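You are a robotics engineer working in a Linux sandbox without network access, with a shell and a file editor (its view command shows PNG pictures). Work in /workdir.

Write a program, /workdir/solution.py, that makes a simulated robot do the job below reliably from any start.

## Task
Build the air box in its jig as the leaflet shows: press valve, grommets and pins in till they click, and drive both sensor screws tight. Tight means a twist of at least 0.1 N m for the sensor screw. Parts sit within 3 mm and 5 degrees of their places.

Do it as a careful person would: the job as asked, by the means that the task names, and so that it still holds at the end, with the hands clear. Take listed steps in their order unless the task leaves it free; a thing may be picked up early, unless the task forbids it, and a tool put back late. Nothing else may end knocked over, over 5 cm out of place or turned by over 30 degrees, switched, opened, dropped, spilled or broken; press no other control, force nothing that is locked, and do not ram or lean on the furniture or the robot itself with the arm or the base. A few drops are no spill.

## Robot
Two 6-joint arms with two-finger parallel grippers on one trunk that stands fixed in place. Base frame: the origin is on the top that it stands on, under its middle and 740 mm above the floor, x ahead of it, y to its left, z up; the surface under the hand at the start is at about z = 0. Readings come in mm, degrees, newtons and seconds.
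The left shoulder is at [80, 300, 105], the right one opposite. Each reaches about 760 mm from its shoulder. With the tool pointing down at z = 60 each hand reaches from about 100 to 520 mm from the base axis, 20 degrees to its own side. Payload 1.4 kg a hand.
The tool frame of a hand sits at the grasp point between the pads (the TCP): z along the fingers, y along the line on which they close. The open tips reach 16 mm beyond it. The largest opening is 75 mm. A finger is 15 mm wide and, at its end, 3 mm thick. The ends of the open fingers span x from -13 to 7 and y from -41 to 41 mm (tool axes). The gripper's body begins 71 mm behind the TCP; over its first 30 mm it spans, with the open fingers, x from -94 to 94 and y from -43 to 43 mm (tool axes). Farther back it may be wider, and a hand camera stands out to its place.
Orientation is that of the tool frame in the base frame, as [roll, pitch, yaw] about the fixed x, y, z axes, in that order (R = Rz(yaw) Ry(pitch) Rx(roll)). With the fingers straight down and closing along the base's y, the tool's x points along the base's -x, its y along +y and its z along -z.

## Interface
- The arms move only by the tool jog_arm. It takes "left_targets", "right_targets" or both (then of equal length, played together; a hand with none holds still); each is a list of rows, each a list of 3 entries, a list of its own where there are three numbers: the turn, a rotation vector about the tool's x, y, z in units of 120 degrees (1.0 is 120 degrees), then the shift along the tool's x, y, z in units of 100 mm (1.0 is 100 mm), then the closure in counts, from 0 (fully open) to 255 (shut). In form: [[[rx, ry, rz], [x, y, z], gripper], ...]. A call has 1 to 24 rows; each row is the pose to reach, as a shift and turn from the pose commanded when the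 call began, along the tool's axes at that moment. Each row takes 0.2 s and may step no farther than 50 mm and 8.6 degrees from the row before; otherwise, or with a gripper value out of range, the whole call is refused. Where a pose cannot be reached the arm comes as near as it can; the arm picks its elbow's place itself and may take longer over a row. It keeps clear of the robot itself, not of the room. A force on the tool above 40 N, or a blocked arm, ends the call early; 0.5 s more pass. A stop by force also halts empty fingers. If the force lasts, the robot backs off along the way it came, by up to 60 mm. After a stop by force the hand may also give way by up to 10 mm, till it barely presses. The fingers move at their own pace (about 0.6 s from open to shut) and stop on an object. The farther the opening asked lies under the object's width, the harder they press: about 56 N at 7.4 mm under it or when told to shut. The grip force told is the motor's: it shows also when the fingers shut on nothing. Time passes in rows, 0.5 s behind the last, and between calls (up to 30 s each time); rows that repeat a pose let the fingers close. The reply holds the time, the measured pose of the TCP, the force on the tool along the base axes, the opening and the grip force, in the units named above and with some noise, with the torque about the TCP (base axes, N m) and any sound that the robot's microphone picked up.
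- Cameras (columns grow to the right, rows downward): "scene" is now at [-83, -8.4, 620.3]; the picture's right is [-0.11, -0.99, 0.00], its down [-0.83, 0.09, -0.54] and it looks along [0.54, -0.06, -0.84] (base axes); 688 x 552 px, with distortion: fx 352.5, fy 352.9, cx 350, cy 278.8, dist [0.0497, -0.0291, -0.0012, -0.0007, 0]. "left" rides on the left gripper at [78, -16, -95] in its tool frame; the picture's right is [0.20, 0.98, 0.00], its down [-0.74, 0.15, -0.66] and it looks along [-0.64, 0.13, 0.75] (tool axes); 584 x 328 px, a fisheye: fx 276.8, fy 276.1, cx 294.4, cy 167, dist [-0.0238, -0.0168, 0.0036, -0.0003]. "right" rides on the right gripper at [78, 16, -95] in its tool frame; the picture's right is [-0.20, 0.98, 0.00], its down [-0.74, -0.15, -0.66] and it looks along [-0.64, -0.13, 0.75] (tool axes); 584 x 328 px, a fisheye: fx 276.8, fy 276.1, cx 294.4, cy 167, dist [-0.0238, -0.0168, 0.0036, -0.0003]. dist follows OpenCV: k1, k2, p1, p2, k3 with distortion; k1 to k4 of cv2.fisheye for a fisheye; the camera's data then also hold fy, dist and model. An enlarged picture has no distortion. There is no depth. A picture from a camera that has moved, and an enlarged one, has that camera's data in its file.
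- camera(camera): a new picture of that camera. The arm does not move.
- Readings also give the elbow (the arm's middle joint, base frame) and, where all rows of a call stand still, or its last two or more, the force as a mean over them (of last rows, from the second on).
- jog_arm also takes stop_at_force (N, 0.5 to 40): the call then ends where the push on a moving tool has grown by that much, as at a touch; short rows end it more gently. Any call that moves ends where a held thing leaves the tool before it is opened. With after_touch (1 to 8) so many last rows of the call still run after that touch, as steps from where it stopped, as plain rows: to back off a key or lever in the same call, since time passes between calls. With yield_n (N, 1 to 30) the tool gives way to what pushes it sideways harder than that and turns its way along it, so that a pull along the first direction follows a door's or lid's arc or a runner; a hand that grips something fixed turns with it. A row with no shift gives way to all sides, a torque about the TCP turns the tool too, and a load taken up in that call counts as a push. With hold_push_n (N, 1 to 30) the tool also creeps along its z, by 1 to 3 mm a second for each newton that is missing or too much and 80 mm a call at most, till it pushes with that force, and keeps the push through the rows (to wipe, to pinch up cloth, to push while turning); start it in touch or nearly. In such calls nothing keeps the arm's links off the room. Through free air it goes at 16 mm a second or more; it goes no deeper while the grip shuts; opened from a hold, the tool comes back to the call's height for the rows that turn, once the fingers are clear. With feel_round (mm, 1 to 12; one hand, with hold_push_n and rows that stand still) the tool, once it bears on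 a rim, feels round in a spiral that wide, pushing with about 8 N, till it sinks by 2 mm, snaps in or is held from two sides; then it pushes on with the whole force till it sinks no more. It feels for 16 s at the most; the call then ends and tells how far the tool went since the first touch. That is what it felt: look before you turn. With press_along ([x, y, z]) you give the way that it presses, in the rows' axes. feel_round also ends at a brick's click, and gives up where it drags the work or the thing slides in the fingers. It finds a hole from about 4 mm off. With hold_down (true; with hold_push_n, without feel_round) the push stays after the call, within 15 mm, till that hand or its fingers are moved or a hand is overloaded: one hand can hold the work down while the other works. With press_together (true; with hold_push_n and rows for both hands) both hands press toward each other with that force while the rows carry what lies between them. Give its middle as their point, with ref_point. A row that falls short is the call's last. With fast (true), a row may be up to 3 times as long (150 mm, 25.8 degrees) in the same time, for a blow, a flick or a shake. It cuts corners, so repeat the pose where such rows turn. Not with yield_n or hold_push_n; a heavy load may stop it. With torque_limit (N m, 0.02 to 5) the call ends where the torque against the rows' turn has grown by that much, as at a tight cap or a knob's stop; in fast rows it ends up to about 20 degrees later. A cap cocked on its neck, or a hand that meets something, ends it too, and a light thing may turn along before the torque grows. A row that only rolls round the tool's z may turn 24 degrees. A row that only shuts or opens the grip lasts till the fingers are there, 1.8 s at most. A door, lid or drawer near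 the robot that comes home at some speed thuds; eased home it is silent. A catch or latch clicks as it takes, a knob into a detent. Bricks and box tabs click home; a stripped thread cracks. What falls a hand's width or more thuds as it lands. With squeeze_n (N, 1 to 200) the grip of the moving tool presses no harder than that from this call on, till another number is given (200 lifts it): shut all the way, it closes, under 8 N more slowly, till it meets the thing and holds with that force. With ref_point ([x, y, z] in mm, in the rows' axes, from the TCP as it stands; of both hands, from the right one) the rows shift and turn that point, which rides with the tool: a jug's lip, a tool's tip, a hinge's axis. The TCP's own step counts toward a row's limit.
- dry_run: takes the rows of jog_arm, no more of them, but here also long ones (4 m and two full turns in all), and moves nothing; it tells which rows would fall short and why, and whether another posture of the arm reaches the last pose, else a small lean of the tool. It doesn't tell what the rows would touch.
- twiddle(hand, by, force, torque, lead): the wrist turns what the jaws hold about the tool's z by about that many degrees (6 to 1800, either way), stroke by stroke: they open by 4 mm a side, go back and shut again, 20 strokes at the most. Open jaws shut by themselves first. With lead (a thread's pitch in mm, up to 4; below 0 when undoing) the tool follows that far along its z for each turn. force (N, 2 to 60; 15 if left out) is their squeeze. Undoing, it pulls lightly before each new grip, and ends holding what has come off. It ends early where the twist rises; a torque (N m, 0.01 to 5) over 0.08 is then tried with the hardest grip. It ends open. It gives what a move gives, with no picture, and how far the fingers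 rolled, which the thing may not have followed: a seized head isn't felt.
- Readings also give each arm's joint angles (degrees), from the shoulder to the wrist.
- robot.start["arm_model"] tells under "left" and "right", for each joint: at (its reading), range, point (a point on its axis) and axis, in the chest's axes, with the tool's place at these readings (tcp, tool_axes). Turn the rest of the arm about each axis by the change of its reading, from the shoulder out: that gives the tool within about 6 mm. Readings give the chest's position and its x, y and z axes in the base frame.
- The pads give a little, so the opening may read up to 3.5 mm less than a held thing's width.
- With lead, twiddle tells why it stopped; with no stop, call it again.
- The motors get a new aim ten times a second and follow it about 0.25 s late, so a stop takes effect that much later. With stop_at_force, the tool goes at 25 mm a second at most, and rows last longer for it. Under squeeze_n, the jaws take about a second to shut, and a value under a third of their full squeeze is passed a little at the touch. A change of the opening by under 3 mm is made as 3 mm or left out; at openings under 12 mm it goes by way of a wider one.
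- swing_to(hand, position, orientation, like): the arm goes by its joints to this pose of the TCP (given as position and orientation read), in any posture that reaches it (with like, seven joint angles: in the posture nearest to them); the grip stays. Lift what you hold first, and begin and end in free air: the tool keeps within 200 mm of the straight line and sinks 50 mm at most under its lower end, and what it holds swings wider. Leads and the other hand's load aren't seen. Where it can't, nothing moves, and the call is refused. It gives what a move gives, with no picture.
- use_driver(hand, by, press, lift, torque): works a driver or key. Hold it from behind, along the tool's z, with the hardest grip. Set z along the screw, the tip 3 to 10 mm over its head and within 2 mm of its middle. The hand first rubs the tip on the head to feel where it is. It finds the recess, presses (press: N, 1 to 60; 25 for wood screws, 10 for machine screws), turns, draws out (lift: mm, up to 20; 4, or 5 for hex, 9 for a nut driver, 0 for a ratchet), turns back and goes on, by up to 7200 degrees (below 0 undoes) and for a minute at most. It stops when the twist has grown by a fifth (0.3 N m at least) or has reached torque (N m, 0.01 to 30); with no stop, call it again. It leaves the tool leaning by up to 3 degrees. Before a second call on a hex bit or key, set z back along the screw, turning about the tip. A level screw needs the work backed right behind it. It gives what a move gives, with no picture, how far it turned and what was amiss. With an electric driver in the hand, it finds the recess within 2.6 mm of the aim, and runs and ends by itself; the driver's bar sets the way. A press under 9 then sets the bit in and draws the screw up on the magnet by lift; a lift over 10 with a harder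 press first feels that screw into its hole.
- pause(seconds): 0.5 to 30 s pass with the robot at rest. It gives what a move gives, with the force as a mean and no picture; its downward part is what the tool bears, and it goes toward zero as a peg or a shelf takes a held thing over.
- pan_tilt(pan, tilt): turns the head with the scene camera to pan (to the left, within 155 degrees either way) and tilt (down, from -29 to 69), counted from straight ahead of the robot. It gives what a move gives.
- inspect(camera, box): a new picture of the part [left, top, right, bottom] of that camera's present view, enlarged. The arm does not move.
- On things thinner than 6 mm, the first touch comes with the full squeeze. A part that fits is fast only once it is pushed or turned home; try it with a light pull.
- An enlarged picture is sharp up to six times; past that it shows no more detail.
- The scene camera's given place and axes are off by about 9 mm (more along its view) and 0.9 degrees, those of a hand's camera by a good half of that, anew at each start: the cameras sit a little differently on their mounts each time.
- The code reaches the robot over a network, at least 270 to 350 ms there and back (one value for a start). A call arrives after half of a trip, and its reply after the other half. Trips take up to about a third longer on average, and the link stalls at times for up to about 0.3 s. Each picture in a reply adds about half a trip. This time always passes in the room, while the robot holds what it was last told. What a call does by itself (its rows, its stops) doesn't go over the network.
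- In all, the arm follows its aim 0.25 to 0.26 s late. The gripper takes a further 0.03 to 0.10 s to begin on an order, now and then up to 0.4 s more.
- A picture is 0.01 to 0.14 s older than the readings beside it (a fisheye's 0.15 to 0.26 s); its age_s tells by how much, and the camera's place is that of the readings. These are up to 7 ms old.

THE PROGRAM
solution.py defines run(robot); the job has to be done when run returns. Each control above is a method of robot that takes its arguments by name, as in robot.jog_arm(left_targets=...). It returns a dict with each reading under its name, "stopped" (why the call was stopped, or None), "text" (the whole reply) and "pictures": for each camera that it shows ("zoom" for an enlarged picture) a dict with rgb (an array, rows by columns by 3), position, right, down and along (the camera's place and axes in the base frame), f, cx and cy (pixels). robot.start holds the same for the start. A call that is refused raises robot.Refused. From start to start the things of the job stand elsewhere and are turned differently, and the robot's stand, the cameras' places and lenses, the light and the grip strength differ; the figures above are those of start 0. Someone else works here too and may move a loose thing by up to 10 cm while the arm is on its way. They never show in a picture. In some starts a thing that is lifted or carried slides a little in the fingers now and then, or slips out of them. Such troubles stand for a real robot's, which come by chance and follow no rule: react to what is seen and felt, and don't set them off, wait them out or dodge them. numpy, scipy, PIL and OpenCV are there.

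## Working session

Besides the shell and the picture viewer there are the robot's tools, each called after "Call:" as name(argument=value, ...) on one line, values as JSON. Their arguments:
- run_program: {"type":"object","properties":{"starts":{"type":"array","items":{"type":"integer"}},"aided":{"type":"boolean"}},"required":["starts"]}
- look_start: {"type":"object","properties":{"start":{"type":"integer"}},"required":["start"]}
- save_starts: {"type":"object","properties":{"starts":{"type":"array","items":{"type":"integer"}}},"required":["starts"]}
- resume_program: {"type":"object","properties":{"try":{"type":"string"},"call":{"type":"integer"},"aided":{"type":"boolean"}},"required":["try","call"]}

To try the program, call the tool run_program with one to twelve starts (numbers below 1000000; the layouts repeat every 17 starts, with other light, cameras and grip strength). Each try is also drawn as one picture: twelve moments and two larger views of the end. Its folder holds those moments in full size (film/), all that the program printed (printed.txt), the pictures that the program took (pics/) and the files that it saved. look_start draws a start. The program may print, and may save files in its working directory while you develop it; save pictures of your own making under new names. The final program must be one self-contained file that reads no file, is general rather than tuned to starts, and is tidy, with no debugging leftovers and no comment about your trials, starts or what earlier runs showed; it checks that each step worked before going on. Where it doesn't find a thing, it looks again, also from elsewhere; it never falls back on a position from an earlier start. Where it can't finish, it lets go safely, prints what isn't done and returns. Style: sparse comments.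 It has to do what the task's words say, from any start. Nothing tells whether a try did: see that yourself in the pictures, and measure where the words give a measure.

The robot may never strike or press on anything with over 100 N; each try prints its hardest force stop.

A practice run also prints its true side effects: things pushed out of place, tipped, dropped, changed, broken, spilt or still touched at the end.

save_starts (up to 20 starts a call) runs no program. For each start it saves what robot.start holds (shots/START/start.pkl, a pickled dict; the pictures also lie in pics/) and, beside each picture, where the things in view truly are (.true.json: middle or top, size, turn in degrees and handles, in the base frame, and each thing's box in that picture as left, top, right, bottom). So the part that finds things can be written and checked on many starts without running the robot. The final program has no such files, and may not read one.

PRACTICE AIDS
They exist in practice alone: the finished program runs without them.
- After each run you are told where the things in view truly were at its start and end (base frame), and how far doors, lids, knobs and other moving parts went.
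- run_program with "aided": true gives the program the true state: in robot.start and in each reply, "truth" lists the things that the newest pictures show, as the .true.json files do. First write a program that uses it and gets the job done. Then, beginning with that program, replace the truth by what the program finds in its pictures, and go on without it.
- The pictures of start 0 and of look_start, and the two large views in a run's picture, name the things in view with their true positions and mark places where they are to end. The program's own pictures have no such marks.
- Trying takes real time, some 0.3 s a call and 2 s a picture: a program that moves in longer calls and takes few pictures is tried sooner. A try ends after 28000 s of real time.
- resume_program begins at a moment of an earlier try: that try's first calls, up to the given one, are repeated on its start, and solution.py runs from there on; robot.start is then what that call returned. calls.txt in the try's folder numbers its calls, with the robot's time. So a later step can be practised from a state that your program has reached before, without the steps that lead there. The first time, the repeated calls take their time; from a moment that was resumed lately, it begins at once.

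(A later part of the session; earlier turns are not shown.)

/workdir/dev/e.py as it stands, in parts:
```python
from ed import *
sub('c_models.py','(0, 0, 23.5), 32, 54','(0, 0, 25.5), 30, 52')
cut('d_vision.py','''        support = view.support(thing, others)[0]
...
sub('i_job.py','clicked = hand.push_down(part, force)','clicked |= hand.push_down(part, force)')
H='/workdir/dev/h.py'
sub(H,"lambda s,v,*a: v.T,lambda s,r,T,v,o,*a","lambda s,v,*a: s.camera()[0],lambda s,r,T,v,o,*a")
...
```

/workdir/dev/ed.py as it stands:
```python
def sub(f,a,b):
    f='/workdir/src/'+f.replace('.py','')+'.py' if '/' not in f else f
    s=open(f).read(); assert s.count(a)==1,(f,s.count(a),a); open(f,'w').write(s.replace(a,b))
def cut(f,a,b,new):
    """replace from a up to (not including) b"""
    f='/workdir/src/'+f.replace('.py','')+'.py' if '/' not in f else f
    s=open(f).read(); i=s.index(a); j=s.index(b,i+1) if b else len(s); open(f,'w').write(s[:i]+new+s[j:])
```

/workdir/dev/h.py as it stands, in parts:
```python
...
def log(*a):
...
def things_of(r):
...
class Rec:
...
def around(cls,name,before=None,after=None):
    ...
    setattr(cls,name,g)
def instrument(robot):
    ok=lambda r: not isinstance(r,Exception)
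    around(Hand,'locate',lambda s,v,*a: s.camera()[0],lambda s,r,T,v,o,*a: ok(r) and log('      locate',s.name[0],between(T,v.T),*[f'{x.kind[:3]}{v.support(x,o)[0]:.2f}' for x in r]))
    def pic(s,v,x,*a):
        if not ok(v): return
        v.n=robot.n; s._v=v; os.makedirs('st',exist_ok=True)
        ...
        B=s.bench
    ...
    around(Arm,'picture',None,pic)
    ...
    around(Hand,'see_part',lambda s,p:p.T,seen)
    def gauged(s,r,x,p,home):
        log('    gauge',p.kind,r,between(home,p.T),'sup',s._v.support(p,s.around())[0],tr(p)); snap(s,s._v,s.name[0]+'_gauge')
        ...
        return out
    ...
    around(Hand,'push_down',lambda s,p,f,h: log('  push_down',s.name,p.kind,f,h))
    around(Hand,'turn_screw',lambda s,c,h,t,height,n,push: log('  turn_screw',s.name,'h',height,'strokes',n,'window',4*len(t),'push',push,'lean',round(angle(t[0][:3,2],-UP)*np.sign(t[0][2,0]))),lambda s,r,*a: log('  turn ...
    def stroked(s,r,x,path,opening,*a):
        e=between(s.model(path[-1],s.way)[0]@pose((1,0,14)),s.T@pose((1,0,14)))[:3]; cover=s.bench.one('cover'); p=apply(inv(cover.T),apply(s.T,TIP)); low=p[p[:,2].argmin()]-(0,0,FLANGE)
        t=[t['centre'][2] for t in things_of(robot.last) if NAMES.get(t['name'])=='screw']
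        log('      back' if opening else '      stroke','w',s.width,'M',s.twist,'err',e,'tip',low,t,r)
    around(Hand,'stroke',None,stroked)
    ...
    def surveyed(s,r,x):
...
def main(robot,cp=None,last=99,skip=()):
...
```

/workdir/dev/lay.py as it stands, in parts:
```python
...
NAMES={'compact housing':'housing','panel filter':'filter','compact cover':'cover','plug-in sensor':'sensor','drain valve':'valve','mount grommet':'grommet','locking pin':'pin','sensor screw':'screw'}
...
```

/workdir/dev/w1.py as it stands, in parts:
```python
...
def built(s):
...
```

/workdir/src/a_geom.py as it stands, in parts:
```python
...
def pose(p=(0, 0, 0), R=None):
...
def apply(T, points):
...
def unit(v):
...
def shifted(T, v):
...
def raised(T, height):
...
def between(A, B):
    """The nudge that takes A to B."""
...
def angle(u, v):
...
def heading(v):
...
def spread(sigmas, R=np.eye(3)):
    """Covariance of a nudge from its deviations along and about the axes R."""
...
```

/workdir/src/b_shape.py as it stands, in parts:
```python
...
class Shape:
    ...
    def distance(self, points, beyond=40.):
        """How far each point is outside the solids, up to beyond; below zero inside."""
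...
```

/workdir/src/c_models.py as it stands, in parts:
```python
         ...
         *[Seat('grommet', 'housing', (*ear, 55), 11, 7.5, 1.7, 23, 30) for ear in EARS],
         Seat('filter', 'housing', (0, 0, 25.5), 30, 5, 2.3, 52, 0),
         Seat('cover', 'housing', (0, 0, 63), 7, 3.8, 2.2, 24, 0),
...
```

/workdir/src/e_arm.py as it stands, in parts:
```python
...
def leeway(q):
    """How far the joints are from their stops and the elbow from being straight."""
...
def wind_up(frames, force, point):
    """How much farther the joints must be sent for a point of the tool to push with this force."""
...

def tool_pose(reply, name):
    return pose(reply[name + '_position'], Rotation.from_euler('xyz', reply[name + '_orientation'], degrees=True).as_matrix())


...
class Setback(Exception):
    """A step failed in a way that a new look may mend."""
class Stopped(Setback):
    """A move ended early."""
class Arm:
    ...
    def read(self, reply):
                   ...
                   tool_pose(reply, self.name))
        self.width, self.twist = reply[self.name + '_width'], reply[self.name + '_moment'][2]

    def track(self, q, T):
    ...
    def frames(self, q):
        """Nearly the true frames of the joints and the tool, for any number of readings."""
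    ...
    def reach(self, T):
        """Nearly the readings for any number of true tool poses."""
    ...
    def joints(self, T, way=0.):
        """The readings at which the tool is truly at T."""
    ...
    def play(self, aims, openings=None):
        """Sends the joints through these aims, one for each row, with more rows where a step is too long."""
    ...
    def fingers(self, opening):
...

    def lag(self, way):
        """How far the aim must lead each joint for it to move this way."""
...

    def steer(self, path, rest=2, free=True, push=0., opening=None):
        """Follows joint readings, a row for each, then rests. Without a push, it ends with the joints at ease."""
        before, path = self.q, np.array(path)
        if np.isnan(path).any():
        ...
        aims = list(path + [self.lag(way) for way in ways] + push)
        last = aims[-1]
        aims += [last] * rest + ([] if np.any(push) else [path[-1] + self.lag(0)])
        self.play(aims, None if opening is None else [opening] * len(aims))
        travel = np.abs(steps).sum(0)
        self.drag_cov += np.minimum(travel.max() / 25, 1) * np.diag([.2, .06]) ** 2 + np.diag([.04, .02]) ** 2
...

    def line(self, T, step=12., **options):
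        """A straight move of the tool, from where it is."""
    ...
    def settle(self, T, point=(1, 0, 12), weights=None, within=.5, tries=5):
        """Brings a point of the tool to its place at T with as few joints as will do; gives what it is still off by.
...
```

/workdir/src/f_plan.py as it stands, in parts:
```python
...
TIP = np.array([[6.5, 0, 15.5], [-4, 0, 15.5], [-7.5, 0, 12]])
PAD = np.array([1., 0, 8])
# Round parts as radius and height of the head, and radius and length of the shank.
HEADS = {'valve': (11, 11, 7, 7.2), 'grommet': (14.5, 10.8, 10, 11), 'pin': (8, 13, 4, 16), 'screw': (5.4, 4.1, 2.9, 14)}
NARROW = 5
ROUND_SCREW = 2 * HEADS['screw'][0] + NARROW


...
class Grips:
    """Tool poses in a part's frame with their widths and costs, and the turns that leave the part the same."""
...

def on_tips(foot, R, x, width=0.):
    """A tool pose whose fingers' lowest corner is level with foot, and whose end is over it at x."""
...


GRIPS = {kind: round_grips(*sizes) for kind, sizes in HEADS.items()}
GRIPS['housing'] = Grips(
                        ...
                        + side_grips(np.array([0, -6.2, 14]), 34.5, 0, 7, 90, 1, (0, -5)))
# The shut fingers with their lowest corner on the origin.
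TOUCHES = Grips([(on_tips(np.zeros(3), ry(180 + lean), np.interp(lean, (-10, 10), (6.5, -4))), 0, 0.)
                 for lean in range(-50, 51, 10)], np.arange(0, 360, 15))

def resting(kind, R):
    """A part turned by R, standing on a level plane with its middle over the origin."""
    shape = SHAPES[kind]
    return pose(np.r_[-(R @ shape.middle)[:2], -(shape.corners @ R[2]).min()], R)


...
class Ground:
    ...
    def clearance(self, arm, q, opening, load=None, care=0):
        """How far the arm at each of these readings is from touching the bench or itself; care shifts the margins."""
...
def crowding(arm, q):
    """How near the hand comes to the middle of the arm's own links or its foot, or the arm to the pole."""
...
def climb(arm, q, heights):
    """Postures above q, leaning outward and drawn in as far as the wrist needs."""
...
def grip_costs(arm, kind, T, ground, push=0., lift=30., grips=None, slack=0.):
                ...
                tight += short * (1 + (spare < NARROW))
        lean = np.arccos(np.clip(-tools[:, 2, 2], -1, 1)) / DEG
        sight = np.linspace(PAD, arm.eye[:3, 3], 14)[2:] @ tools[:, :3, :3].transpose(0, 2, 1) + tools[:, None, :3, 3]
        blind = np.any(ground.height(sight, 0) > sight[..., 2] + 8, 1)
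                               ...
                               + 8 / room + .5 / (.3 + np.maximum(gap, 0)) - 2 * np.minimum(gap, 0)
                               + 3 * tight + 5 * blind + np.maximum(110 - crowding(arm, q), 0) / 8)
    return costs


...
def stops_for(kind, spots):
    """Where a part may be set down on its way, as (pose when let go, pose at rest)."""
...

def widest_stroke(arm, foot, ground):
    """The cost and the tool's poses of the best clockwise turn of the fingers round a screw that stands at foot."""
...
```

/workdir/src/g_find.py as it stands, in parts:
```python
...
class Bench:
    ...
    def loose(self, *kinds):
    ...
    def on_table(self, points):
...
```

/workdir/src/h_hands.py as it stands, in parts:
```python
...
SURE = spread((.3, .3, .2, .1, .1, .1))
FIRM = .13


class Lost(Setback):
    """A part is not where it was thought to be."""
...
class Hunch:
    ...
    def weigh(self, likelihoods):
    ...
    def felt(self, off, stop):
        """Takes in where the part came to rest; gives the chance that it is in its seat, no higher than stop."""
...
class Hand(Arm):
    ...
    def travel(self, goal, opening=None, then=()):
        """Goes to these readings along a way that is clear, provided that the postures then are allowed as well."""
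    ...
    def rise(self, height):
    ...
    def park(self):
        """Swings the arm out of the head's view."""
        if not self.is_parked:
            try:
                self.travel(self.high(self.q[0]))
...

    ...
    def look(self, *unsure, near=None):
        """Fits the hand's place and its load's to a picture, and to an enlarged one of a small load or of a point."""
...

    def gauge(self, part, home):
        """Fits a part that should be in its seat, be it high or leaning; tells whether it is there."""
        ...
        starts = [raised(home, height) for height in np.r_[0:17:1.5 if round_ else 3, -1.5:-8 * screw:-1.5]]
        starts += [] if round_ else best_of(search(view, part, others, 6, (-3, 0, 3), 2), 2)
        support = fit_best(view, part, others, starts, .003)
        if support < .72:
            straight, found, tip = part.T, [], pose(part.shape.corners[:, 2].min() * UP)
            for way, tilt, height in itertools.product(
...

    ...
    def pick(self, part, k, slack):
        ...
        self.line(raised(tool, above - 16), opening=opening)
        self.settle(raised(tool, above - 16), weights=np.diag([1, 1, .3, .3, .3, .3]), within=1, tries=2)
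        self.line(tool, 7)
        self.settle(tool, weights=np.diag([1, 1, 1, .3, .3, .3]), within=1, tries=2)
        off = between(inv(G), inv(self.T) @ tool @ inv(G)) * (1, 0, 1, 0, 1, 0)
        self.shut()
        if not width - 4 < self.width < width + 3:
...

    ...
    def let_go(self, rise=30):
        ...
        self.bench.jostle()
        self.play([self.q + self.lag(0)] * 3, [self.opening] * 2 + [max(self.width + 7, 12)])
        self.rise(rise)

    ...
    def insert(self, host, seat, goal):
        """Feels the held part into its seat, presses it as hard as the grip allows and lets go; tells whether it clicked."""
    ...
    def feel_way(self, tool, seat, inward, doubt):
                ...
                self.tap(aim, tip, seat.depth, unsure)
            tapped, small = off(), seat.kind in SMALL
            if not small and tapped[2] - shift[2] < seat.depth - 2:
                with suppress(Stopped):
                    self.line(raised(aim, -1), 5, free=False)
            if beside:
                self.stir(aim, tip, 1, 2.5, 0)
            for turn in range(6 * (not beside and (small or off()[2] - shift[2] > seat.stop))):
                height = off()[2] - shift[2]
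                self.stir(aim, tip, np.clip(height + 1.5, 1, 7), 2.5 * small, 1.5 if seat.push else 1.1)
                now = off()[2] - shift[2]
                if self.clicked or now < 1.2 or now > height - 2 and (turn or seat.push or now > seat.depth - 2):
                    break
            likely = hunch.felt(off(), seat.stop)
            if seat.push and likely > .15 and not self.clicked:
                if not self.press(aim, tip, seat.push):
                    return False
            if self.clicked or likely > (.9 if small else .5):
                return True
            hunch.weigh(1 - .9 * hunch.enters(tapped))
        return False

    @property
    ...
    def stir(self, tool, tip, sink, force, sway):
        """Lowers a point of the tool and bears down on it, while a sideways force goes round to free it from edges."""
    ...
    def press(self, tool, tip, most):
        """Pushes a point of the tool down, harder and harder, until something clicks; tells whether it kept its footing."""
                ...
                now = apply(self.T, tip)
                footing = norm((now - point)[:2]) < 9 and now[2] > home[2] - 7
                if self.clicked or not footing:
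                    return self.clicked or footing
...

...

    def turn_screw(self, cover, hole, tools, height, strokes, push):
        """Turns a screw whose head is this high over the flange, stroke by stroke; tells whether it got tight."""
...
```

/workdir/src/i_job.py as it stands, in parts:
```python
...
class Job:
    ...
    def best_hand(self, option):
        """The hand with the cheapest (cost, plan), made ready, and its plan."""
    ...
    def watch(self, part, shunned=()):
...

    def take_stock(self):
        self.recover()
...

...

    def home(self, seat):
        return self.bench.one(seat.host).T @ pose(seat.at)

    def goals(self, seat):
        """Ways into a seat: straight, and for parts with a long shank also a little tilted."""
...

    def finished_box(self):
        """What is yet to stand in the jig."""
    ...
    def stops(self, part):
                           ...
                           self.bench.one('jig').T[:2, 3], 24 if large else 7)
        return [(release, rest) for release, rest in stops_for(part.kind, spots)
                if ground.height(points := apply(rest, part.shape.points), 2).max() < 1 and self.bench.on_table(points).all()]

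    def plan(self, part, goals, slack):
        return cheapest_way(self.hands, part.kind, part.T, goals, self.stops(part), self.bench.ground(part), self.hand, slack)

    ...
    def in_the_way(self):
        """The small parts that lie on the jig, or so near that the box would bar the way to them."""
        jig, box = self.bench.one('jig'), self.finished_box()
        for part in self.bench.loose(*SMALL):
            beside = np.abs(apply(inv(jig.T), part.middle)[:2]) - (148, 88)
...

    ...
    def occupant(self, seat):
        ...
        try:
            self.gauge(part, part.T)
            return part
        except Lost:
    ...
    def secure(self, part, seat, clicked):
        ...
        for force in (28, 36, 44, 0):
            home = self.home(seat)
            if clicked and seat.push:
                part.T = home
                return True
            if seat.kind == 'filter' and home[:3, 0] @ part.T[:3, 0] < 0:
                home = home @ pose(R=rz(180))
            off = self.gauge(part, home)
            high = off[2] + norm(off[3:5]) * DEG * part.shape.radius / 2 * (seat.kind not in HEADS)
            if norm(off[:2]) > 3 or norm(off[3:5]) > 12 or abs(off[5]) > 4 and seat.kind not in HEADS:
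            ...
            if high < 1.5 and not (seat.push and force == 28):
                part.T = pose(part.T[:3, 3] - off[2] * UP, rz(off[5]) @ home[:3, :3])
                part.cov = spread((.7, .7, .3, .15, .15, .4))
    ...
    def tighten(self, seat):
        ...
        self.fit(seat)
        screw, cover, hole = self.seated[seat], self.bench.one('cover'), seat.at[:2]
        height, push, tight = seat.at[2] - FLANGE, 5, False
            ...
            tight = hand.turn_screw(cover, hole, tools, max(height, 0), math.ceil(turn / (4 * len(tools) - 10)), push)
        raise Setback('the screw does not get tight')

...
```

```bash
cd /workdir; rm -rf src_bak12; cp -r src src_bak12; cd dev; cat > /tmp/e1.py <<'EOF'
from ed import *
# ---- arm
sub('e_arm', '''def tool_pose(reply, name):''', '''def ways_along(path):
    """The way in which each joint goes, or is next to go, at each step of a path."""
    ways, way = [], np.zeros(6)
    for step in np.diff(path, axis=0)[::-1]:
        way = np.where(np.abs(step) > .03, np.sign(step), way)
        ways.insert(0, way)
    for k in range(1, len(ways)):
        ways[k] = np.where(ways[k] == 0, ways[k - 1], ways[k])
    return ways


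def tool_pose(reply, name):''')
cut('e_arm', '''        before, path = self.q, np.array(path)''', '''        last = aims[-1]''', '''        path = np.array([self.q, *path])
        if np.isnan(path).any():
            raise Stopped('out of reach')
        ways = ways_along(path)
        aims = list(path[1:] + [self.lag(way) for way in ways] + push)
''')
sub('e_arm', 'travel = np.abs(steps).sum(0)', 'travel = np.abs(np.diff(path, axis=0)).sum(0)')
sub('e_arm', '''        self.width, self.twist = reply[self.name + '_width'], reply[self.name + '_moment'][2]
''', '''        self.width, self.squeeze = reply[self.name + '_width'], reply[self.name + '_gripper_force']
        self.twist = reply[self.name + '_moment'][2]
''')
sub('e_arm', '''    def lag(self, way):''', '''    def open_up(self, opening):
        """Eases the joints and opens the fingers, even if a force stops the first calls."""
        for _ in range(5):
            with suppress(Stopped):
                return self.play([self.q + self.lag(0)] * 3, [self.opening] * 2 + [opening])
        raise Setback('the fingers do not open')

    def lag(self, way):''')
# ---- plan
sub('f_plan', '''        lean = np.arccos(np.clip(-tools[:, 2, 2], -1, 1)) / DEG
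''', '''        if len(grips.poses) == 1:
            gap = np.minimum(gap, ground.clearance(arm, q, grips.widths[k] + 1, care=-1) + 1)
        lean = np.arccos(np.clip(-tools[:, 2, 2], -1, 1)) / DEG
''')
sub('f_plan', '''                               + 3 * tight + 5 * blind + np.maximum(110 - crowding(arm, q), 0) / 8)''',
 '''                               + 3 * tight + 5 * blind + np.maximum(110 - crowding(arm, q), 0) / 8
                               + np.maximum(48 - q[:, 2], 0) / 5)''')
sub('f_plan', '''PAD = np.array([1., 0, 8])
''', '''PAD = np.array([1., 0, 8])
PAD_RIM = np.linspace([(6.6, 0, 9), *TIP], [*TIP, (-29, 0, -12.3)], 60).reshape(-1, 3)
''')
cut('f_plan', 'def widest_stroke', None, '''def widest_stroke(arm, foot, ground, care):
    """The cost and the tool's poses of the best clockwise turn of the fingers round a screw that stands at foot.

    The more care, the farther the head is kept from the pads' edges, and the more level the fingers.
    """
    best, outward = (np.inf, None), unit(np.cross(foot - (60, 300 * arm.side, 0), UP))
    turns = np.array([pose(R=rz(-yaw)) for yaw in range(0, 360, STROKE_STEP)])
    tips = np.vstack([TIP + (0, 7, 0), TIP - (0, 7, 0)])
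    for lean, ahead, tilt in itertools.product(range(-50, 51, 5), (2, 3, 4, 5.5), (0, 4, 8)):
        rim = PAD_RIM @ ry(180 + lean).T
        along = rim[rim[:, 2] < rim[:, 2].min() + 1.8, 0]
        room = min(ahead, np.ptp(along) - ahead)
        if room < max(1.4, ahead - 1):
            continue
        tools = pose(foot, rot(tilt * outward)) @ turns @ pose((-along.min() - ahead, 0, -rim[:, 2].min()), ry(180 + lean))
        tools[:, 2, 3] = foot[2] - (tools[:, 2, :3] @ tips.T).min(1)
        q = arm.reach(tools)
        good = (leeway(q) > 1.5) & (leeway(arm.reach(tools + 9 * RISE)) > 0)
        if good.any():
            good[good] = (ground.clearance(arm, q[good], ROUND_SCREW - 2, care=-1) > -.6) & (crowding(arm, q[good]) > 75)
        for count in range(24, 4, -1):
            windows = (np.arange(len(tools))[:, None] + np.arange(count)) % len(tools)
            windows = windows[good[windows].all(1) & (np.abs(np.diff(q[windows], axis=1)).max((1, 2)) < 20)]
            if len(windows):
                ease = .2 * np.minimum(leeway(q)[windows].min(1), 8) - np.maximum(48 - q[windows, 2].min(1), 0) / 3
                cost = care * (12 / room + .25 * tilt + abs(lean) / 40) - ease.max() - 10 * math.log(count - 2.5)
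                best = min(best, (cost, tools[windows[ease.argmax()]]), key=lambda b: b[0])
                break
    return best
''')
sub('f_plan', '''ROUND_SCREW = 2 * HEADS['screw'][0] + NARROW
''', '''ROUND_SCREW, STROKE_STEP = 2 * HEADS['screw'][0] + NARROW, 4
''')
cut('f_plan', 'def on_tips', 'GRIPS = {kind', '''def touching(lean):
    """The shut fingers with their lowest corner on the origin."""
    R = ry(180 + lean)
    tool = -R @ (np.interp(lean, (-10, 10), TIP[:2, 0]), 0, TIP[0, 2])
    return pose(tool - (tool + TIP @ R.T)[:, 2].min() * UP, R)


''')
cut('f_plan', '# The shut fingers with their lowest corner on the origin.\nTOUCHES', '\n\ndef resting', '''TOUCHES = Grips([(touching(lean), 0, 0.) for lean in range(-50, 51, 10)], np.arange(0, 360, 15))
''')
sub('c_models', "Seat('filter', 'housing', (0, 0, 25.5), 30, 5, 2.3, 52, 0)", "Seat('filter', 'housing', (0, 0, 25.5), 30, 22, 2.3, 52, 0)")
# ---- hands
sub('h_hands', 'FIRM = .13\n', '')
sub('h_hands', '''        if not self.is_parked:
            try:''', '''        if not self.held and self.squeeze > 5 and self.width > 3:
            self.let_go()
        if not self.is_parked:
            try:''')
cut('h_hands', '    def gauge(self, part, home):', '''        starts += [] if round_''', '''    def gauge(self, view, part, home, highest):
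        """Fits a part that should be in its seat, be it high or leaning; tells whether it is there."""
        before, others, round_, screw = part.T, self.around(), part.kind in HEADS, part.kind == 'screw'
        part.T, part.cov = home, spread((.5, .5, 4, 1.5, 1.5, .1) if round_ else (1.5, 1.5, 3, 1.5, 1.5, 1.5))
        heights = np.r_[0:17:1.5 if round_ else 3, -1.5:-8 * screw:-1.5]
        starts = [raised(home, height) for height in heights[heights <= highest]]
''')
sub('h_hands', '        if support < .72:\n            straight', '        if support < .72 and highest > 0:\n            straight')
sub('h_hands', '''        self.settle(raised(tool, above - 16), weights=np.diag([1, 1, .3, .3, .3, .3]), within=1, tries=2)
        self.line(tool, 7)
        self.settle(tool, weights=np.diag([1, 1, 1, .3, .3, .3]), within=1, tries=2)
''', '''        self.settle(raised(tool, above - 16), weights=np.diag([1, 1, .3, .3, .3, .3]), within=1, tries=2)
        self.line(tool, 7)
        for within in (1, 2.5):
            self.settle(tool, weights=np.diag([1, 1, 1, .3, .3, .3]), within=within, tries=2)
''')
sub('h_hands', '''        self.play([self.q + self.lag(0)] * 3, [self.opening] * 2 + [max(self.width + 7, 12)])
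''', '''        self.open_up(max(self.width + 7, 12))
''')
cut('h_hands', '''            tapped, small = off(), seat.kind in SMALL''', '''            hunch.weigh(1 - .9''', '''            tapped, small = off(), seat.kind in SMALL
            if beside:
                self.stir(aim, tip, 1, 2.5, 0)
            for turn in range(6 * (not beside)):
                if not small and off()[2] - shift[2] < seat.depth - (4 if turn else 2):
                    with suppress(Stopped):
                        self.line(raised(aim, -1), 5, free=False)
                height = off()[2] - shift[2]
                if not small and height < min(seat.stop, 5):
                    break
                self.stir(aim, tip, np.clip(height + 1.5, 1, 7), 2.5 * small, 1.5 if seat.push else 1.1)
                now = off()[2] - shift[2]
                if self.clicked or now < 1.2 or now > height - 2 and (turn or seat.push or now > seat.depth - 2):
                    break
            likely = hunch.felt(off(), seat.stop)
            if seat.push and likely > .15 and not self.clicked:
                if not self.press(aim, tip, seat.push) and likely < .5:
                    return False
            if self.clicked or likely > (.9 if small and not seat.push else .5):
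                return True
''')
sub('h_hands', 'now[2] > home[2] - 7\n', 'now[2] > home[2] - 7 - .45 * force\n')
cut('h_hands', '    def turn_screw', None, '''    def turn_screw(self, cover, hole, tools, height, turn, push, firm):
        """Turns a screw whose head is this high over the flange, stroke by stroke; tells whether its twist got firm."""
        tools, middle = inv(cover.T) @ tools, len(tools) // 2
        self.travel(climb(self, self.joints(cover.T @ tools[middle]), [height + 16])[1], ROUND_SCREW)
        self.look(near=apply(cover.T, (*hole, FLANGE)))
        tools, foot = cover.T @ tools, apply(cover.T, (*hole, FLANGE))
        self.line(raised(tools[middle], height + 7))
        self.settle(raised(tools[middle], height + 7), apply(inv(tools[middle]), foot), np.diag([1, 1, .3, .3, .3, .1]), .6, 4)
        steps = np.linspace(0, len(tools) - 1, math.ceil(len(tools) / 1.75)).round().astype(int)
        level = np.array([self.joints(T) for T in tools[steps]])
        rates = np.array([[self.joints(shifted(T, v)) for T in tools[steps]] for v in np.eye(3)]) - level
        bear = np.array([wind_up(self.frames(q), -push * UP, foot) for q in level])
        fix, trim, idle, twists, misses = np.zeros(3), 0, None, np.zeros(4), 0
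        try:
            while turn > 0 and misses < 3:
                aim, low = (max(height - 3.3, .5 + .3 * height) + trim) * UP, height < 5
                path = level + np.tensordot(aim + fix, rates, 1)
                lifted = path + 3 * low * rates[2]
                if idle is None:
                    self.steer([lifted[len(path) // 2]], free=False)
                    self.stroke(lifted[len(path) // 2:], ROUND_SCREW)
                    idle = self.twist
                here = np.argmin(norm(path - self.q, axis=1))
                self.stroke([path[here], *lifted[:here][::-1], path[0]], ROUND_SCREW)
                fix = np.clip(fix - .5 * (apply(self.T @ inv(tools[0]), foot) - foot - aim), (-2, -2, low - 2), 2)
                # On a seated head the pads slip and wander, so the strokes get short there.
                last = min(len(path) - 1, 3 if twists.max() > firm else 6 if height < 2 else 99)
                if self.stroke(path[:last + 1], 0, bear[1:last + 1] * (not low)) and 7 < self.width < 11.5:
                    twists = np.r_[twists[1:], (self.twist - idle) * (height < 3)]
                    height, misses = max(0, height - STROKE_STEP * steps[last] / 360), 0
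                else:
                    trim, misses = trim + (.7 if self.width > 7 else -.7), misses + 1
                turn -= STROKE_STEP * steps[last]
                if np.sum(twists > firm) == 3:
                    return True
            return False
        finally:
            self.open_up(ROUND_SCREW)
            self.rise(20)

    def stroke(self, path, opening, push=0.):
        """Sets the fingers to an opening at the first posture, then follows the rest; tells whether it got through."""
        aims = list(np.array(path[1:]) + [self.lag(way) for way in ways_along(path)] + push)
        with suppress(Stopped):
            self.play([path[0] + self.lag(0)] * 2 + aims + aims[-1:] * 2, [min(self.opening, opening)] + [opening] * (len(aims) + 3))
            return True
''')
# ---- job
cut('i_job', '    def gauge(self, part, home):', '    def take_stock', '''    def gauge(self, part, seat, highest=17):
        """How far a part is off its seat, as a nudge. Unless it stands there straight, it is looked at from two sides."""
        shunned, off = [], None
        while len(shunned) < 2 and (off is None or norm(off[3:5]) > 8):
            hand = self.watch(part, shunned)
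            view = hand.look(part, near=part.middle if part.kind in SMALL else None)
            if hand.gauge(view, part, home := self.home(seat, part), highest):
                off = between(home, part.T)
            shunned.append(view.T[:3, 3])
        if off is None:
            raise Lost(part)
        return off

''')
cut('i_job', '    def home(self, seat):', '    def goals', '''    def home(self, seat, part=None):
        """Where a part ends; the filter fits both ways round."""
        home = self.bench.one(seat.host).T @ pose(seat.at)
        return home @ pose(R=rz(180)) if part and part.kind == 'filter' and home[:3, 0] @ part.T[:3, 0] < 0 else home

''')
cut('i_job', '''        return [(release, rest) for release, rest in stops_for''', '    def plan(', '''        stops = stops_for(part.kind, spots)
        for turn, way, far in itertools.product((0, 90), range(0, 360, 45), (30, 60) * large):
            T = shifted(resting(part.kind, rz(heading(part.T[:3, 0]) + turn)), part.middle * (1, 1, 0) + rz(way)[:, 0] * far)
            stops.append((T, T))
        return [(release, rest) for release, rest in stops
                if ground.height(points := apply(rest, part.shape.points), 2).max() < 1 and self.bench.on_table(points).all()]

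''')
sub('i_job', '''        """The small parts that lie on the jig, or so near that the box would bar the way to them."""
        jig, box = self.bench.one('jig'), self.finished_box()
''', '''        """The parts that lie where the box is to stand, or so near that it would bar the way to them."""
        jig, box = self.bench.one('jig'), self.finished_box()
        for part in self.bench.loose('filter', 'cover'):
            if part.shape.distance(apply(inv(part.T) @ box[0].T, box[0].shape.points)).min() < 6:
                yield part
''')
sub('i_job', '            self.gauge(part, part.T)\n', '            self.gauge(part, seat)\n')
cut('i_job', '''            home = self.home(seat)
            if clicked and seat.push:''', '''            high = off[2]''', '''            if clicked and seat.push:
                part.T = self.home(seat)
                return True
            off = self.gauge(part, seat)
''')
sub('i_job', "rz(off[5]) @ home[:3, :3])", "rz(off[5]) @ self.home(seat, part)[:3, :3])")
cut('i_job', '''        screw, cover, hole = self.seated[seat]''', '''        raise Setback('the screw does not get tight')''', '''        screw, cover, hole, proud = self.seated[seat], self.bench.one('cover'), seat.at[:2], seat.at[2] - FLANGE
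        height, push, firm, tight = between(self.home(seat), screw.T)[2] + proud, 5, .12, False
        for attempt in range(14):
            before, height = height, max(self.gauge(screw, seat, max(height, 1) + 1.5 - proud)[2] + proud, 0)
            if tight and height < 2:
                return
            if attempt and height > 6 and before - height < .3:
                push = min(push + 2, 12)
            if attempt and before < 2:
                firm = max(firm - .015, .09)
            foot, ground = apply(cover.T, (*hole, FLANGE)), self.bench.ground(screw)
            hand, tools = self.best_hand(lambda h: widest_stroke(h, foot, ground, 1.5 if height > 3.3 else 2.5))
            turn = 800 if height > 6 else 360 * height + (-600 if height > 3.3 else 500)
            tight = hand.turn_screw(cover, hole, tools, height, turn, push, firm)
''')
# ---- harness
f='/workdir/dev/h.py'
sub(f,"def gauged(s,r,x,p,home):","def gauged(s,r,x,v,p,home,hi):")
sub(f,"lambda s,c,h,t,height,n,push: log('  turn_screw',s.name,'h',height,'strokes',n,'window',4*len(t),'push',push,","lambda s,c,h,t,height,n,push,firm: log('  turn_screw',s.name,'h',height,'turn',n,'window',4*len(t)-4,'push',push,'tilt',round(max(abs(T[2,1]) for T in t)/DEG),")
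sub(f,"t=[t['centre'][2] for t in things_of(robot.last) if NAMES.get(t['name'])=='screw']","t=min([(norm(np.array(t['centre'])-s.T[:3,3]),int(t['centre'][2]),int(t['yaw'])) for t in things_of(robot.last) if NAMES.get(t['name'])=='screw'],default=(0,))[1:]")
sub(f,"'w',s.width,'M',s.twist,'err',e,'tip',low,t,r)","'w',s.width,'M',s.twist,'err',e,'tip',low,'F',np.array(robot.last.get(s.name+'_contact_force',[0.])),t,r)")
EOF
python /tmp/e1.py && cat > w2.py <<'EOF'
from w1 import *
for s in range(17):
    job,b=built(s); c=b.one('cover'); out=[]
    for hole in SCREW_HOLES:
        foot=apply(c.T,(*hole,FLANGE)); screw=min(b.all('screw'),key=lambda t:norm(t.middle-foot)); g=b.ground(screw)
        for care in (1.5,2.5):
            t0=time.time()
            (cost,tools),arm=min(((widest_stroke(a,foot,g,care),a) for a in job.hands),key=lambda o:o[0][0])
            if tools is None: out.append('NONE'); continue
            T=tools[len(tools)//2]; p=apply(inv(T),foot); q=arm.reach(tools)
            out.append(f"{arm.name[0]} w{4*len(tools)-4} l{angle(T[:3,2],-UP)*np.sign(T[2,0]):.0f} t{max(abs(X[2,1]) for X in tools)/DEG:.0f} x{p[0]:.1f} e{q[:,2].min():.0f}")
    print(s,' | '.join(out),f'{time.time()-t0:.1f}s')
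EOF
python w2.py
```

```text
Traceback (most recent call last):
  File "/tmp/e1.py", line 1, in <module>
    from ed import *
ModuleNotFoundError: No module named 'ed'
python3.13: can't open file '/workdir/dev/w2.py': [Errno 2] No such file or directory
```

```bash
cd /workdir/dev; cp /tmp/e1.py _e.py; python _e.py; cat > w2.py <<'EOF'
from w1 import *
for s in range(17):
    job,b=built(s); c=b.one('cover'); out=[]
    for hole in SCREW_HOLES:
        foot=apply(c.T,(*hole,FLANGE)); screw=min(b.all('screw'),key=lambda t:norm(t.middle-foot)); g=b.ground(screw)
        for care in (1.5,2.5):
            t0=time.time()
            (cost,tools),arm=min(((widest_stroke(a,foot,g,care),a) for a in job.hands),key=lambda o:o[0][0])
            if tools is None: out.append('NONE'); continue
            T=tools[len(tools)//2]; p=apply(inv(T),foot); q=arm.reach(tools)
            out.append(f"{arm.name[0]} w{4*len(tools)-4} l{angle(T[:3,2],-UP)*np.sign(T[2,0]):.0f} t{max(abs(X[2,1]) for X in tools)/DEG:.0f} x{p[0]:.1f} e{q[:,2].min():.0f}")
    print(s,' | '.join(out),f'{time.time()-t0:.1f}s')
EOF
python w2.py
```

```text
0 r w44 l-8 t8 x3.6 e64 | r w36 l-10 t0 x3.9 e65 | r w92 l-7 t4 x1.3 e76 | r w92 l-7 t4 x1.3 e76 1.0s
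1 r w44 l-8 t8 x3.6 e64 | r w36 l-10 t0 x3.9 e65 | r w92 l-7 t4 x1.3 e76 | r w92 l-7 t4 x1.3 e76 1.0s
2 r w48 l-4 t4 x3.5 e80 | r w36 l-5 t0 x2.7 e80 | r w92 l-0 t0 x1.0 e81 | r w92 l-0 t0 x1.0 e81 0.9s
3 l w64 l6 t4 x3.4 e87 | l w44 l-0 t0 x2.5 e88 | l w92 l-5 t0 x1.2 e90 | l w92 l-5 t0 x1.2 e90 0.9s
4 r w64 l6 t4 x3.4 e87 | r w44 l-0 t0 x2.5 e88 | r w92 l-5 t0 x1.2 e90 | r w92 l-5 t0 x1.2 e90 0.8s
5 l w52 l5 t0 x2.4 e90 | l w52 l5 t0 x2.4 e90 | l w92 l-5 t0 x1.2 e86 | l w92 l-5 t0 x1.2 e86 0.9s
6 l w52 l5 t0 x2.4 e90 | l w52 l5 t0 x2.4 e90 | l w92 l-5 t0 x1.2 e86 | l w92 l-5 t0 x1.2 e86 0.9s
7 r w44 l-8 t8 x3.6 e64 | r w36 l-10 t0 x3.9 e65 | r w92 l-7 t4 x1.3 e76 | r w92 l-7 t4 x1.3 e76 1.0s
8 l w32 l10 t0 x2.1 e81 | l w32 l10 t0 x2.1 e81 | l w92 l-10 t0 x2.9 e68 | l w92 l-10 t0 x2.9 e68 1.0s
9 r w44 l-0 t0 x2.5 e77 | r w44 l-0 t0 x2.5 e77 | r w92 l-0 t0 x1.0 e86 | r w92 l-0 t0 x1.0 e86 1.0s
10 r w44 l-8 t8 x3.6 e64 | r w36 l-10 t0 x3.9 e65 | r w92 l-7 t4 x1.3 e76 | r w92 l-7 t4 x1.3 e76 1.0s
11 r w44 l-0 t0 x2.5 e77 | r w44 l-0 t0 x2.5 e77 | r w92 l-0 t0 x1.0 e86 | r w92 l-0 t0 x1.0 e86 1.1s
12 r w48 l-4 t4 x3.5 e80 | r w36 l-5 t0 x2.7 e80 | r w92 l-0 t0 x1.0 e81 | r w92 l-0 t0 x1.0 e81 1.0s
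13 r w44 l-8 t8 x3.6 e64 | r w36 l-10 t0 x3.9 e65 | r w92 l-7 t4 x1.3 e76 | r w92 l-7 t4 x1.3 e76 1.1s
14 r w44 l-8 t8 x3.6 e64 | r w36 l-10 t0 x3.9 e65 | r w92 l-7 t4 x1.3 e76 | r w92 l-7 t4 x1.3 e76 1.1s
15 r w44 l-8 t8 x3.6 e64 | r w36 l-10 t0 x3.9 e65 | r w92 l-7 t4 x1.3 e76 | r w92 l-7 t4 x1.3 e76 1.1s
16 r w48 l-4 t4 x3.5 e80 | r w36 l-5 t0 x2.7 e80 | r w92 l-0 t0 x1.0 e81 | r w92 l-0 t0 x1.0 e81 1.1s
```

```bash
cd /workdir/dev; time python p1.py 0 1 2 3 4 5 6 7 8 9 10 11 12 13 14 15 16 2>&1 | cut -c1-330; cd ..; cat > solution.py <<'F'
import os, sys
os.environ['OPENBLAS_NUM_THREADS'] = os.environ['OMP_NUM_THREADS'] = '1'
sys.path.insert(0, '/workdir/dev')
import h
def run(robot):
    h.LIMIT[0] = 2400
    h.main(robot, '/workdir/runs/035_start157/cp/15.pkl', 99)
F
```

```text
0 28s mvval | mvpin | gro 18 l140@[396,356] l60 | pin 24 r90@[153,29] l60 | pin 24 l95@[150,120] r65 | scr 16 r55@[153,120] l50
1 29s mvsen | mvpin | mvscr | mvscr | pin 21 l120@[400,298] l60 | pin 16 l85@[311,393] l60 | pin 20 l105@[110,-136] r55 | scr 15 l80
2 25s mvfil | mvsen | mvpin | mvscr | pin 12 r60 | pin 17 r90@[110,-544] r55 | scr 12 l80 | scr 34 r80
3 21s mvfil | mvval | mvpin | mvpin | pin 18 l45 | pin 16 l85@[111,627] l45 | pin 17 l90@[157,-109] r55
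4 32s mvfil | mvgro | mvscr | mvscr | cov 19 r38@[124,-632] r0 | pin 21 r115@[111,-543] r45 | pin 15 l80 | pin 30 r100@[110,-636] r55 | scr 12 r80
5 22s mvval | mvgro | mvpin | mvscr | pin 18 l100@[110,612] l55 | scr 15 l80@[115,625] l40
6 14s mvpin | mvscr | pin 25 l90@[111,643] l45 | pin 13 l70
7 28s mvsen | mvpin | mvpin | mvscr | mvscr | pin 12 r80 | pin 17 l50 | sen 13 r0@[118,-613] r23 | scr 16 r55@[153,120] l50
8 35s mvsen | mvgro | mvgro | mvscr | pin 27 l55 | pin 22 l90@[408,302] l55 | pin 18 l95@[146,-120] r50 | scr 16 r80@[144,-23] l45 | scr 19 r100@[201,-495] r40
9 35s mvsen | mvval | mvpin | mvpin | mvscr | mvscr | pin 20 l105@[287,377] l55 | pin 25 l90@[287,377] l55 | scr 17 r50@[133,120] l50 | scr 13 l40
10 18s mvfil | mvsen | mvval | mvgro | pin 25 l95@[263,429] l55 | pin 24 l90@[125,135] r55 | scr 11 l65
11 25s mvval | mvpin | mvpin | mvscr | cov 13 r15@[448,-380] r8 | pin 11 l65 | pin 19 l75 | pin 32 l90@[360,306] l70 | scr 15 r70@[133,120] l50
12 30s mvfil | mvval | mvpin | mvscr | pin 14 l70 | pin 16 r95@[173,-19] l65 | pin 12 r70 | pin 19 r95@[110,-636] r55 | scr 15 r75@[183,-13] l50
13 30s mvgro | mvpin | mvpin | mvscr | val 28 l140@[412,294] l50@[380,384] l10 | pin 17 r80@[130,116] l60 | pin 12 l80 | pin 18 l80 | scr 17 r80@[143,120] l65
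14 23s mvval | mvgro | mvpin | mvscr | cov 13 r15@[128,-476] r8 | pin 16 l110@[265,427] l60 | pin 19 l70@[347,393] l55 | scr 17 r85@[153,43] l40
15 25s mvfil | mvsen | mvgro | mvpin | mvscr | cov 12 r8@[124,-596] r15 | pin 16 r100@[110,-544] r55 | pin 17 l110@[263,429] l55 | pin 21 l95@[150,120] r65 | scr 15 r70@[153,120] l50 | scr 12 r60
16 41s mvsen | mvpin | mvpin | mvscr | val 35 l140@[380,330] l50@[216,-36] r5 | pin 21 r105@[189,-503] r50 | pin 20 l115@[384,330] l55 | pin 17 r90@[110,-636] r55 | scr 21 r75@[183,-13] l50 | scr 17 r80
real	7m41.023s
user	7m38.795s
sys	0m1.177s
```

Call:
resume_program(try="035_start157", call=350, aided=true)

```text
start 157: the program ran to its end; ended at 737 s after 1 calls; force stops 0; side effects: none; picture: runs/036_start157/film.png
truly, at the start (base frame, mm): compact housing middle [482.0, -5.0, 35.0], turned -90.0 degrees; panel filter middle [521.0, -332.0, 29.0], turned 114.0 degrees; compact cover middle [526.0, -672.0, 39.0], turned 87.0 degrees; plug-in sensor middle [189.0, -457.0, 24.0], turned 150.0 degrees; drain valve middle [361.0, -138.0, 9.0], turned 144.0 degrees; mount grommet middle [323.0, -297.0, 23.0], turned 156.0 degrees; mount grommet middle [374.0, -37.0, 13.0], turned -148.0 degrees; mount grommet middle [105.0, -1.0, 11.0], turned 124.0 degrees; locking pin middle [369.0, -89.0, 8.0], turned -47.0 degrees; locking pin middle [224.0, -86.0, 8.0], turned 56.0 degrees; locking pin middle [212.0, -145.0, 8.0], turned -23.0 degrees; locking pin middle [268.0, 132.0, 8.0], turned -146.0 degrees; sensor screw middle [323.0, -415.0, 16.0], turned -72.0 degrees; sensor screw middle [200.0, -395.0, 4.0], turned 164.0 degrees; notebook middle [700.0, 200.0, 7.0], turned -81.0 degrees;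 leaflet middle [739.0, -237.0, 133.0], turned -92.0 degrees
truly, at the end (base frame, mm): compact housing middle [337.0, -301.0, 47.0], turned -90.0 degrees; panel filter middle [521.0, -332.0, 29.0], turned 114.0 degrees; compact cover middle [336.0, -302.0, 115.0], turned -90.0 degrees; plug-in sensor middle [329.0, -273.0, 140.0], turned -90.0 degrees; drain valve middle [361.0, -138.0, 9.0], turned 144.0 degrees; mount grommet middle [374.0, -37.0, 13.0], turned -148.0 degrees; mount grommet middle [105.0, -1.0, 11.0], turned 124.0 degrees; locking pin middle [369.0, -89.0, 8.0], turned -47.0 degrees; locking pin middle [224.0, -86.0, 8.0], turned 56.0 degrees; locking pin middle [212.0, -145.0, 8.0], turned -23.0 degrees; locking pin middle [268.0, 132.0, 8.0], turned -146.0 degrees; sensor screw middle [336.0, -249.0, 145.0], turned 98.0 degrees; sensor screw middle [336.0, -297.0, 145.0], turned -150.0 degrees; leaflet middle [739.0, -237.0, 133.0], turned -92.0 degrees
Setback: 'Hand' object has no attribute 'squeeze'
Setback: 'Hand' object has no attribute 'squeeze'
Setback: 'Hand' object has no attribute 'squeeze'
```

```bash
cd /workdir; python - <<'E'
s=open('dev/h.py').read()
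s=s.replace("    instrument(robot)\n    try:","    for x in job.hands: x.__dict__.setdefault('squeeze',0)\n    instrument(robot)\n    try:")
open('dev/h.py','w').write(s)
E
```

```text
(no output)
```

Call:
resume_program(try="035_start157", call=350, aided=true)

```text
start 157: the program ran to its end; ended at 1783 s after 362 calls; force stops 1, the hardest at 40 N; side effects: none; picture: runs/037_start157/film.png
truly, at the start (base frame, mm): compact housing middle [482.0, -5.0, 35.0], turned -90.0 degrees; panel filter middle [521.0, -332.0, 29.0], turned 114.0 degrees; compact cover middle [526.0, -672.0, 39.0], turned 87.0 degrees; plug-in sensor middle [189.0, -457.0, 24.0], turned 150.0 degrees; drain valve middle [361.0, -138.0, 9.0], turned 144.0 degrees; mount grommet middle [323.0, -297.0, 23.0], turned 156.0 degrees; mount grommet middle [374.0, -37.0, 13.0], turned -148.0 degrees; mount grommet middle [105.0, -1.0, 11.0], turned 124.0 degrees; locking pin middle [369.0, -89.0, 8.0], turned -47.0 degrees; locking pin middle [224.0, -86.0, 8.0], turned 56.0 degrees; locking pin middle [212.0, -145.0, 8.0], turned -23.0 degrees; locking pin middle [268.0, 132.0, 8.0], turned -146.0 degrees; sensor screw middle [323.0, -415.0, 16.0], turned -72.0 degrees; sensor screw middle [200.0, -395.0, 4.0], turned 164.0 degrees; notebook middle [700.0, 200.0, 7.0], turned -81.0 degrees; leaflet middle [739.0, -237.0, 133.0], turned -92.0 degrees
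truly, at the end (base frame, mm): compact housing middle [337.0, -300.0, 47.0], turned -91.0 degrees; panel filter middle [521.0, -332.0, 29.0], turned 114.0 degrees; compact cover middle [336.0, -299.0, 115.0], turned -91.0 degrees; plug-in sensor middle [330.0, -270.0, 140.0], turned -93.0 degrees; drain valve middle [361.0, -138.0, 9.0], turned 144.0 degrees; mount grommet middle [179.0, -586.0, 11.0], turned 126.0 degrees; mount grommet middle [374.0, -37.0, 13.0], turned -148.0 degrees; mount grommet middle [105.0, -1.0, 11.0], turned 124.0 degrees; locking pin middle [369.0, -89.0, 8.0], turned -47.0 degrees; locking pin middle [224.0, -86.0, 8.0], turned 56.0 degrees; locking pin middle [212.0, -145.0, 8.0], turned -23.0 degrees; locking pin middle [268.0, 132.0, 8.0], turned -146.0 degrees
```

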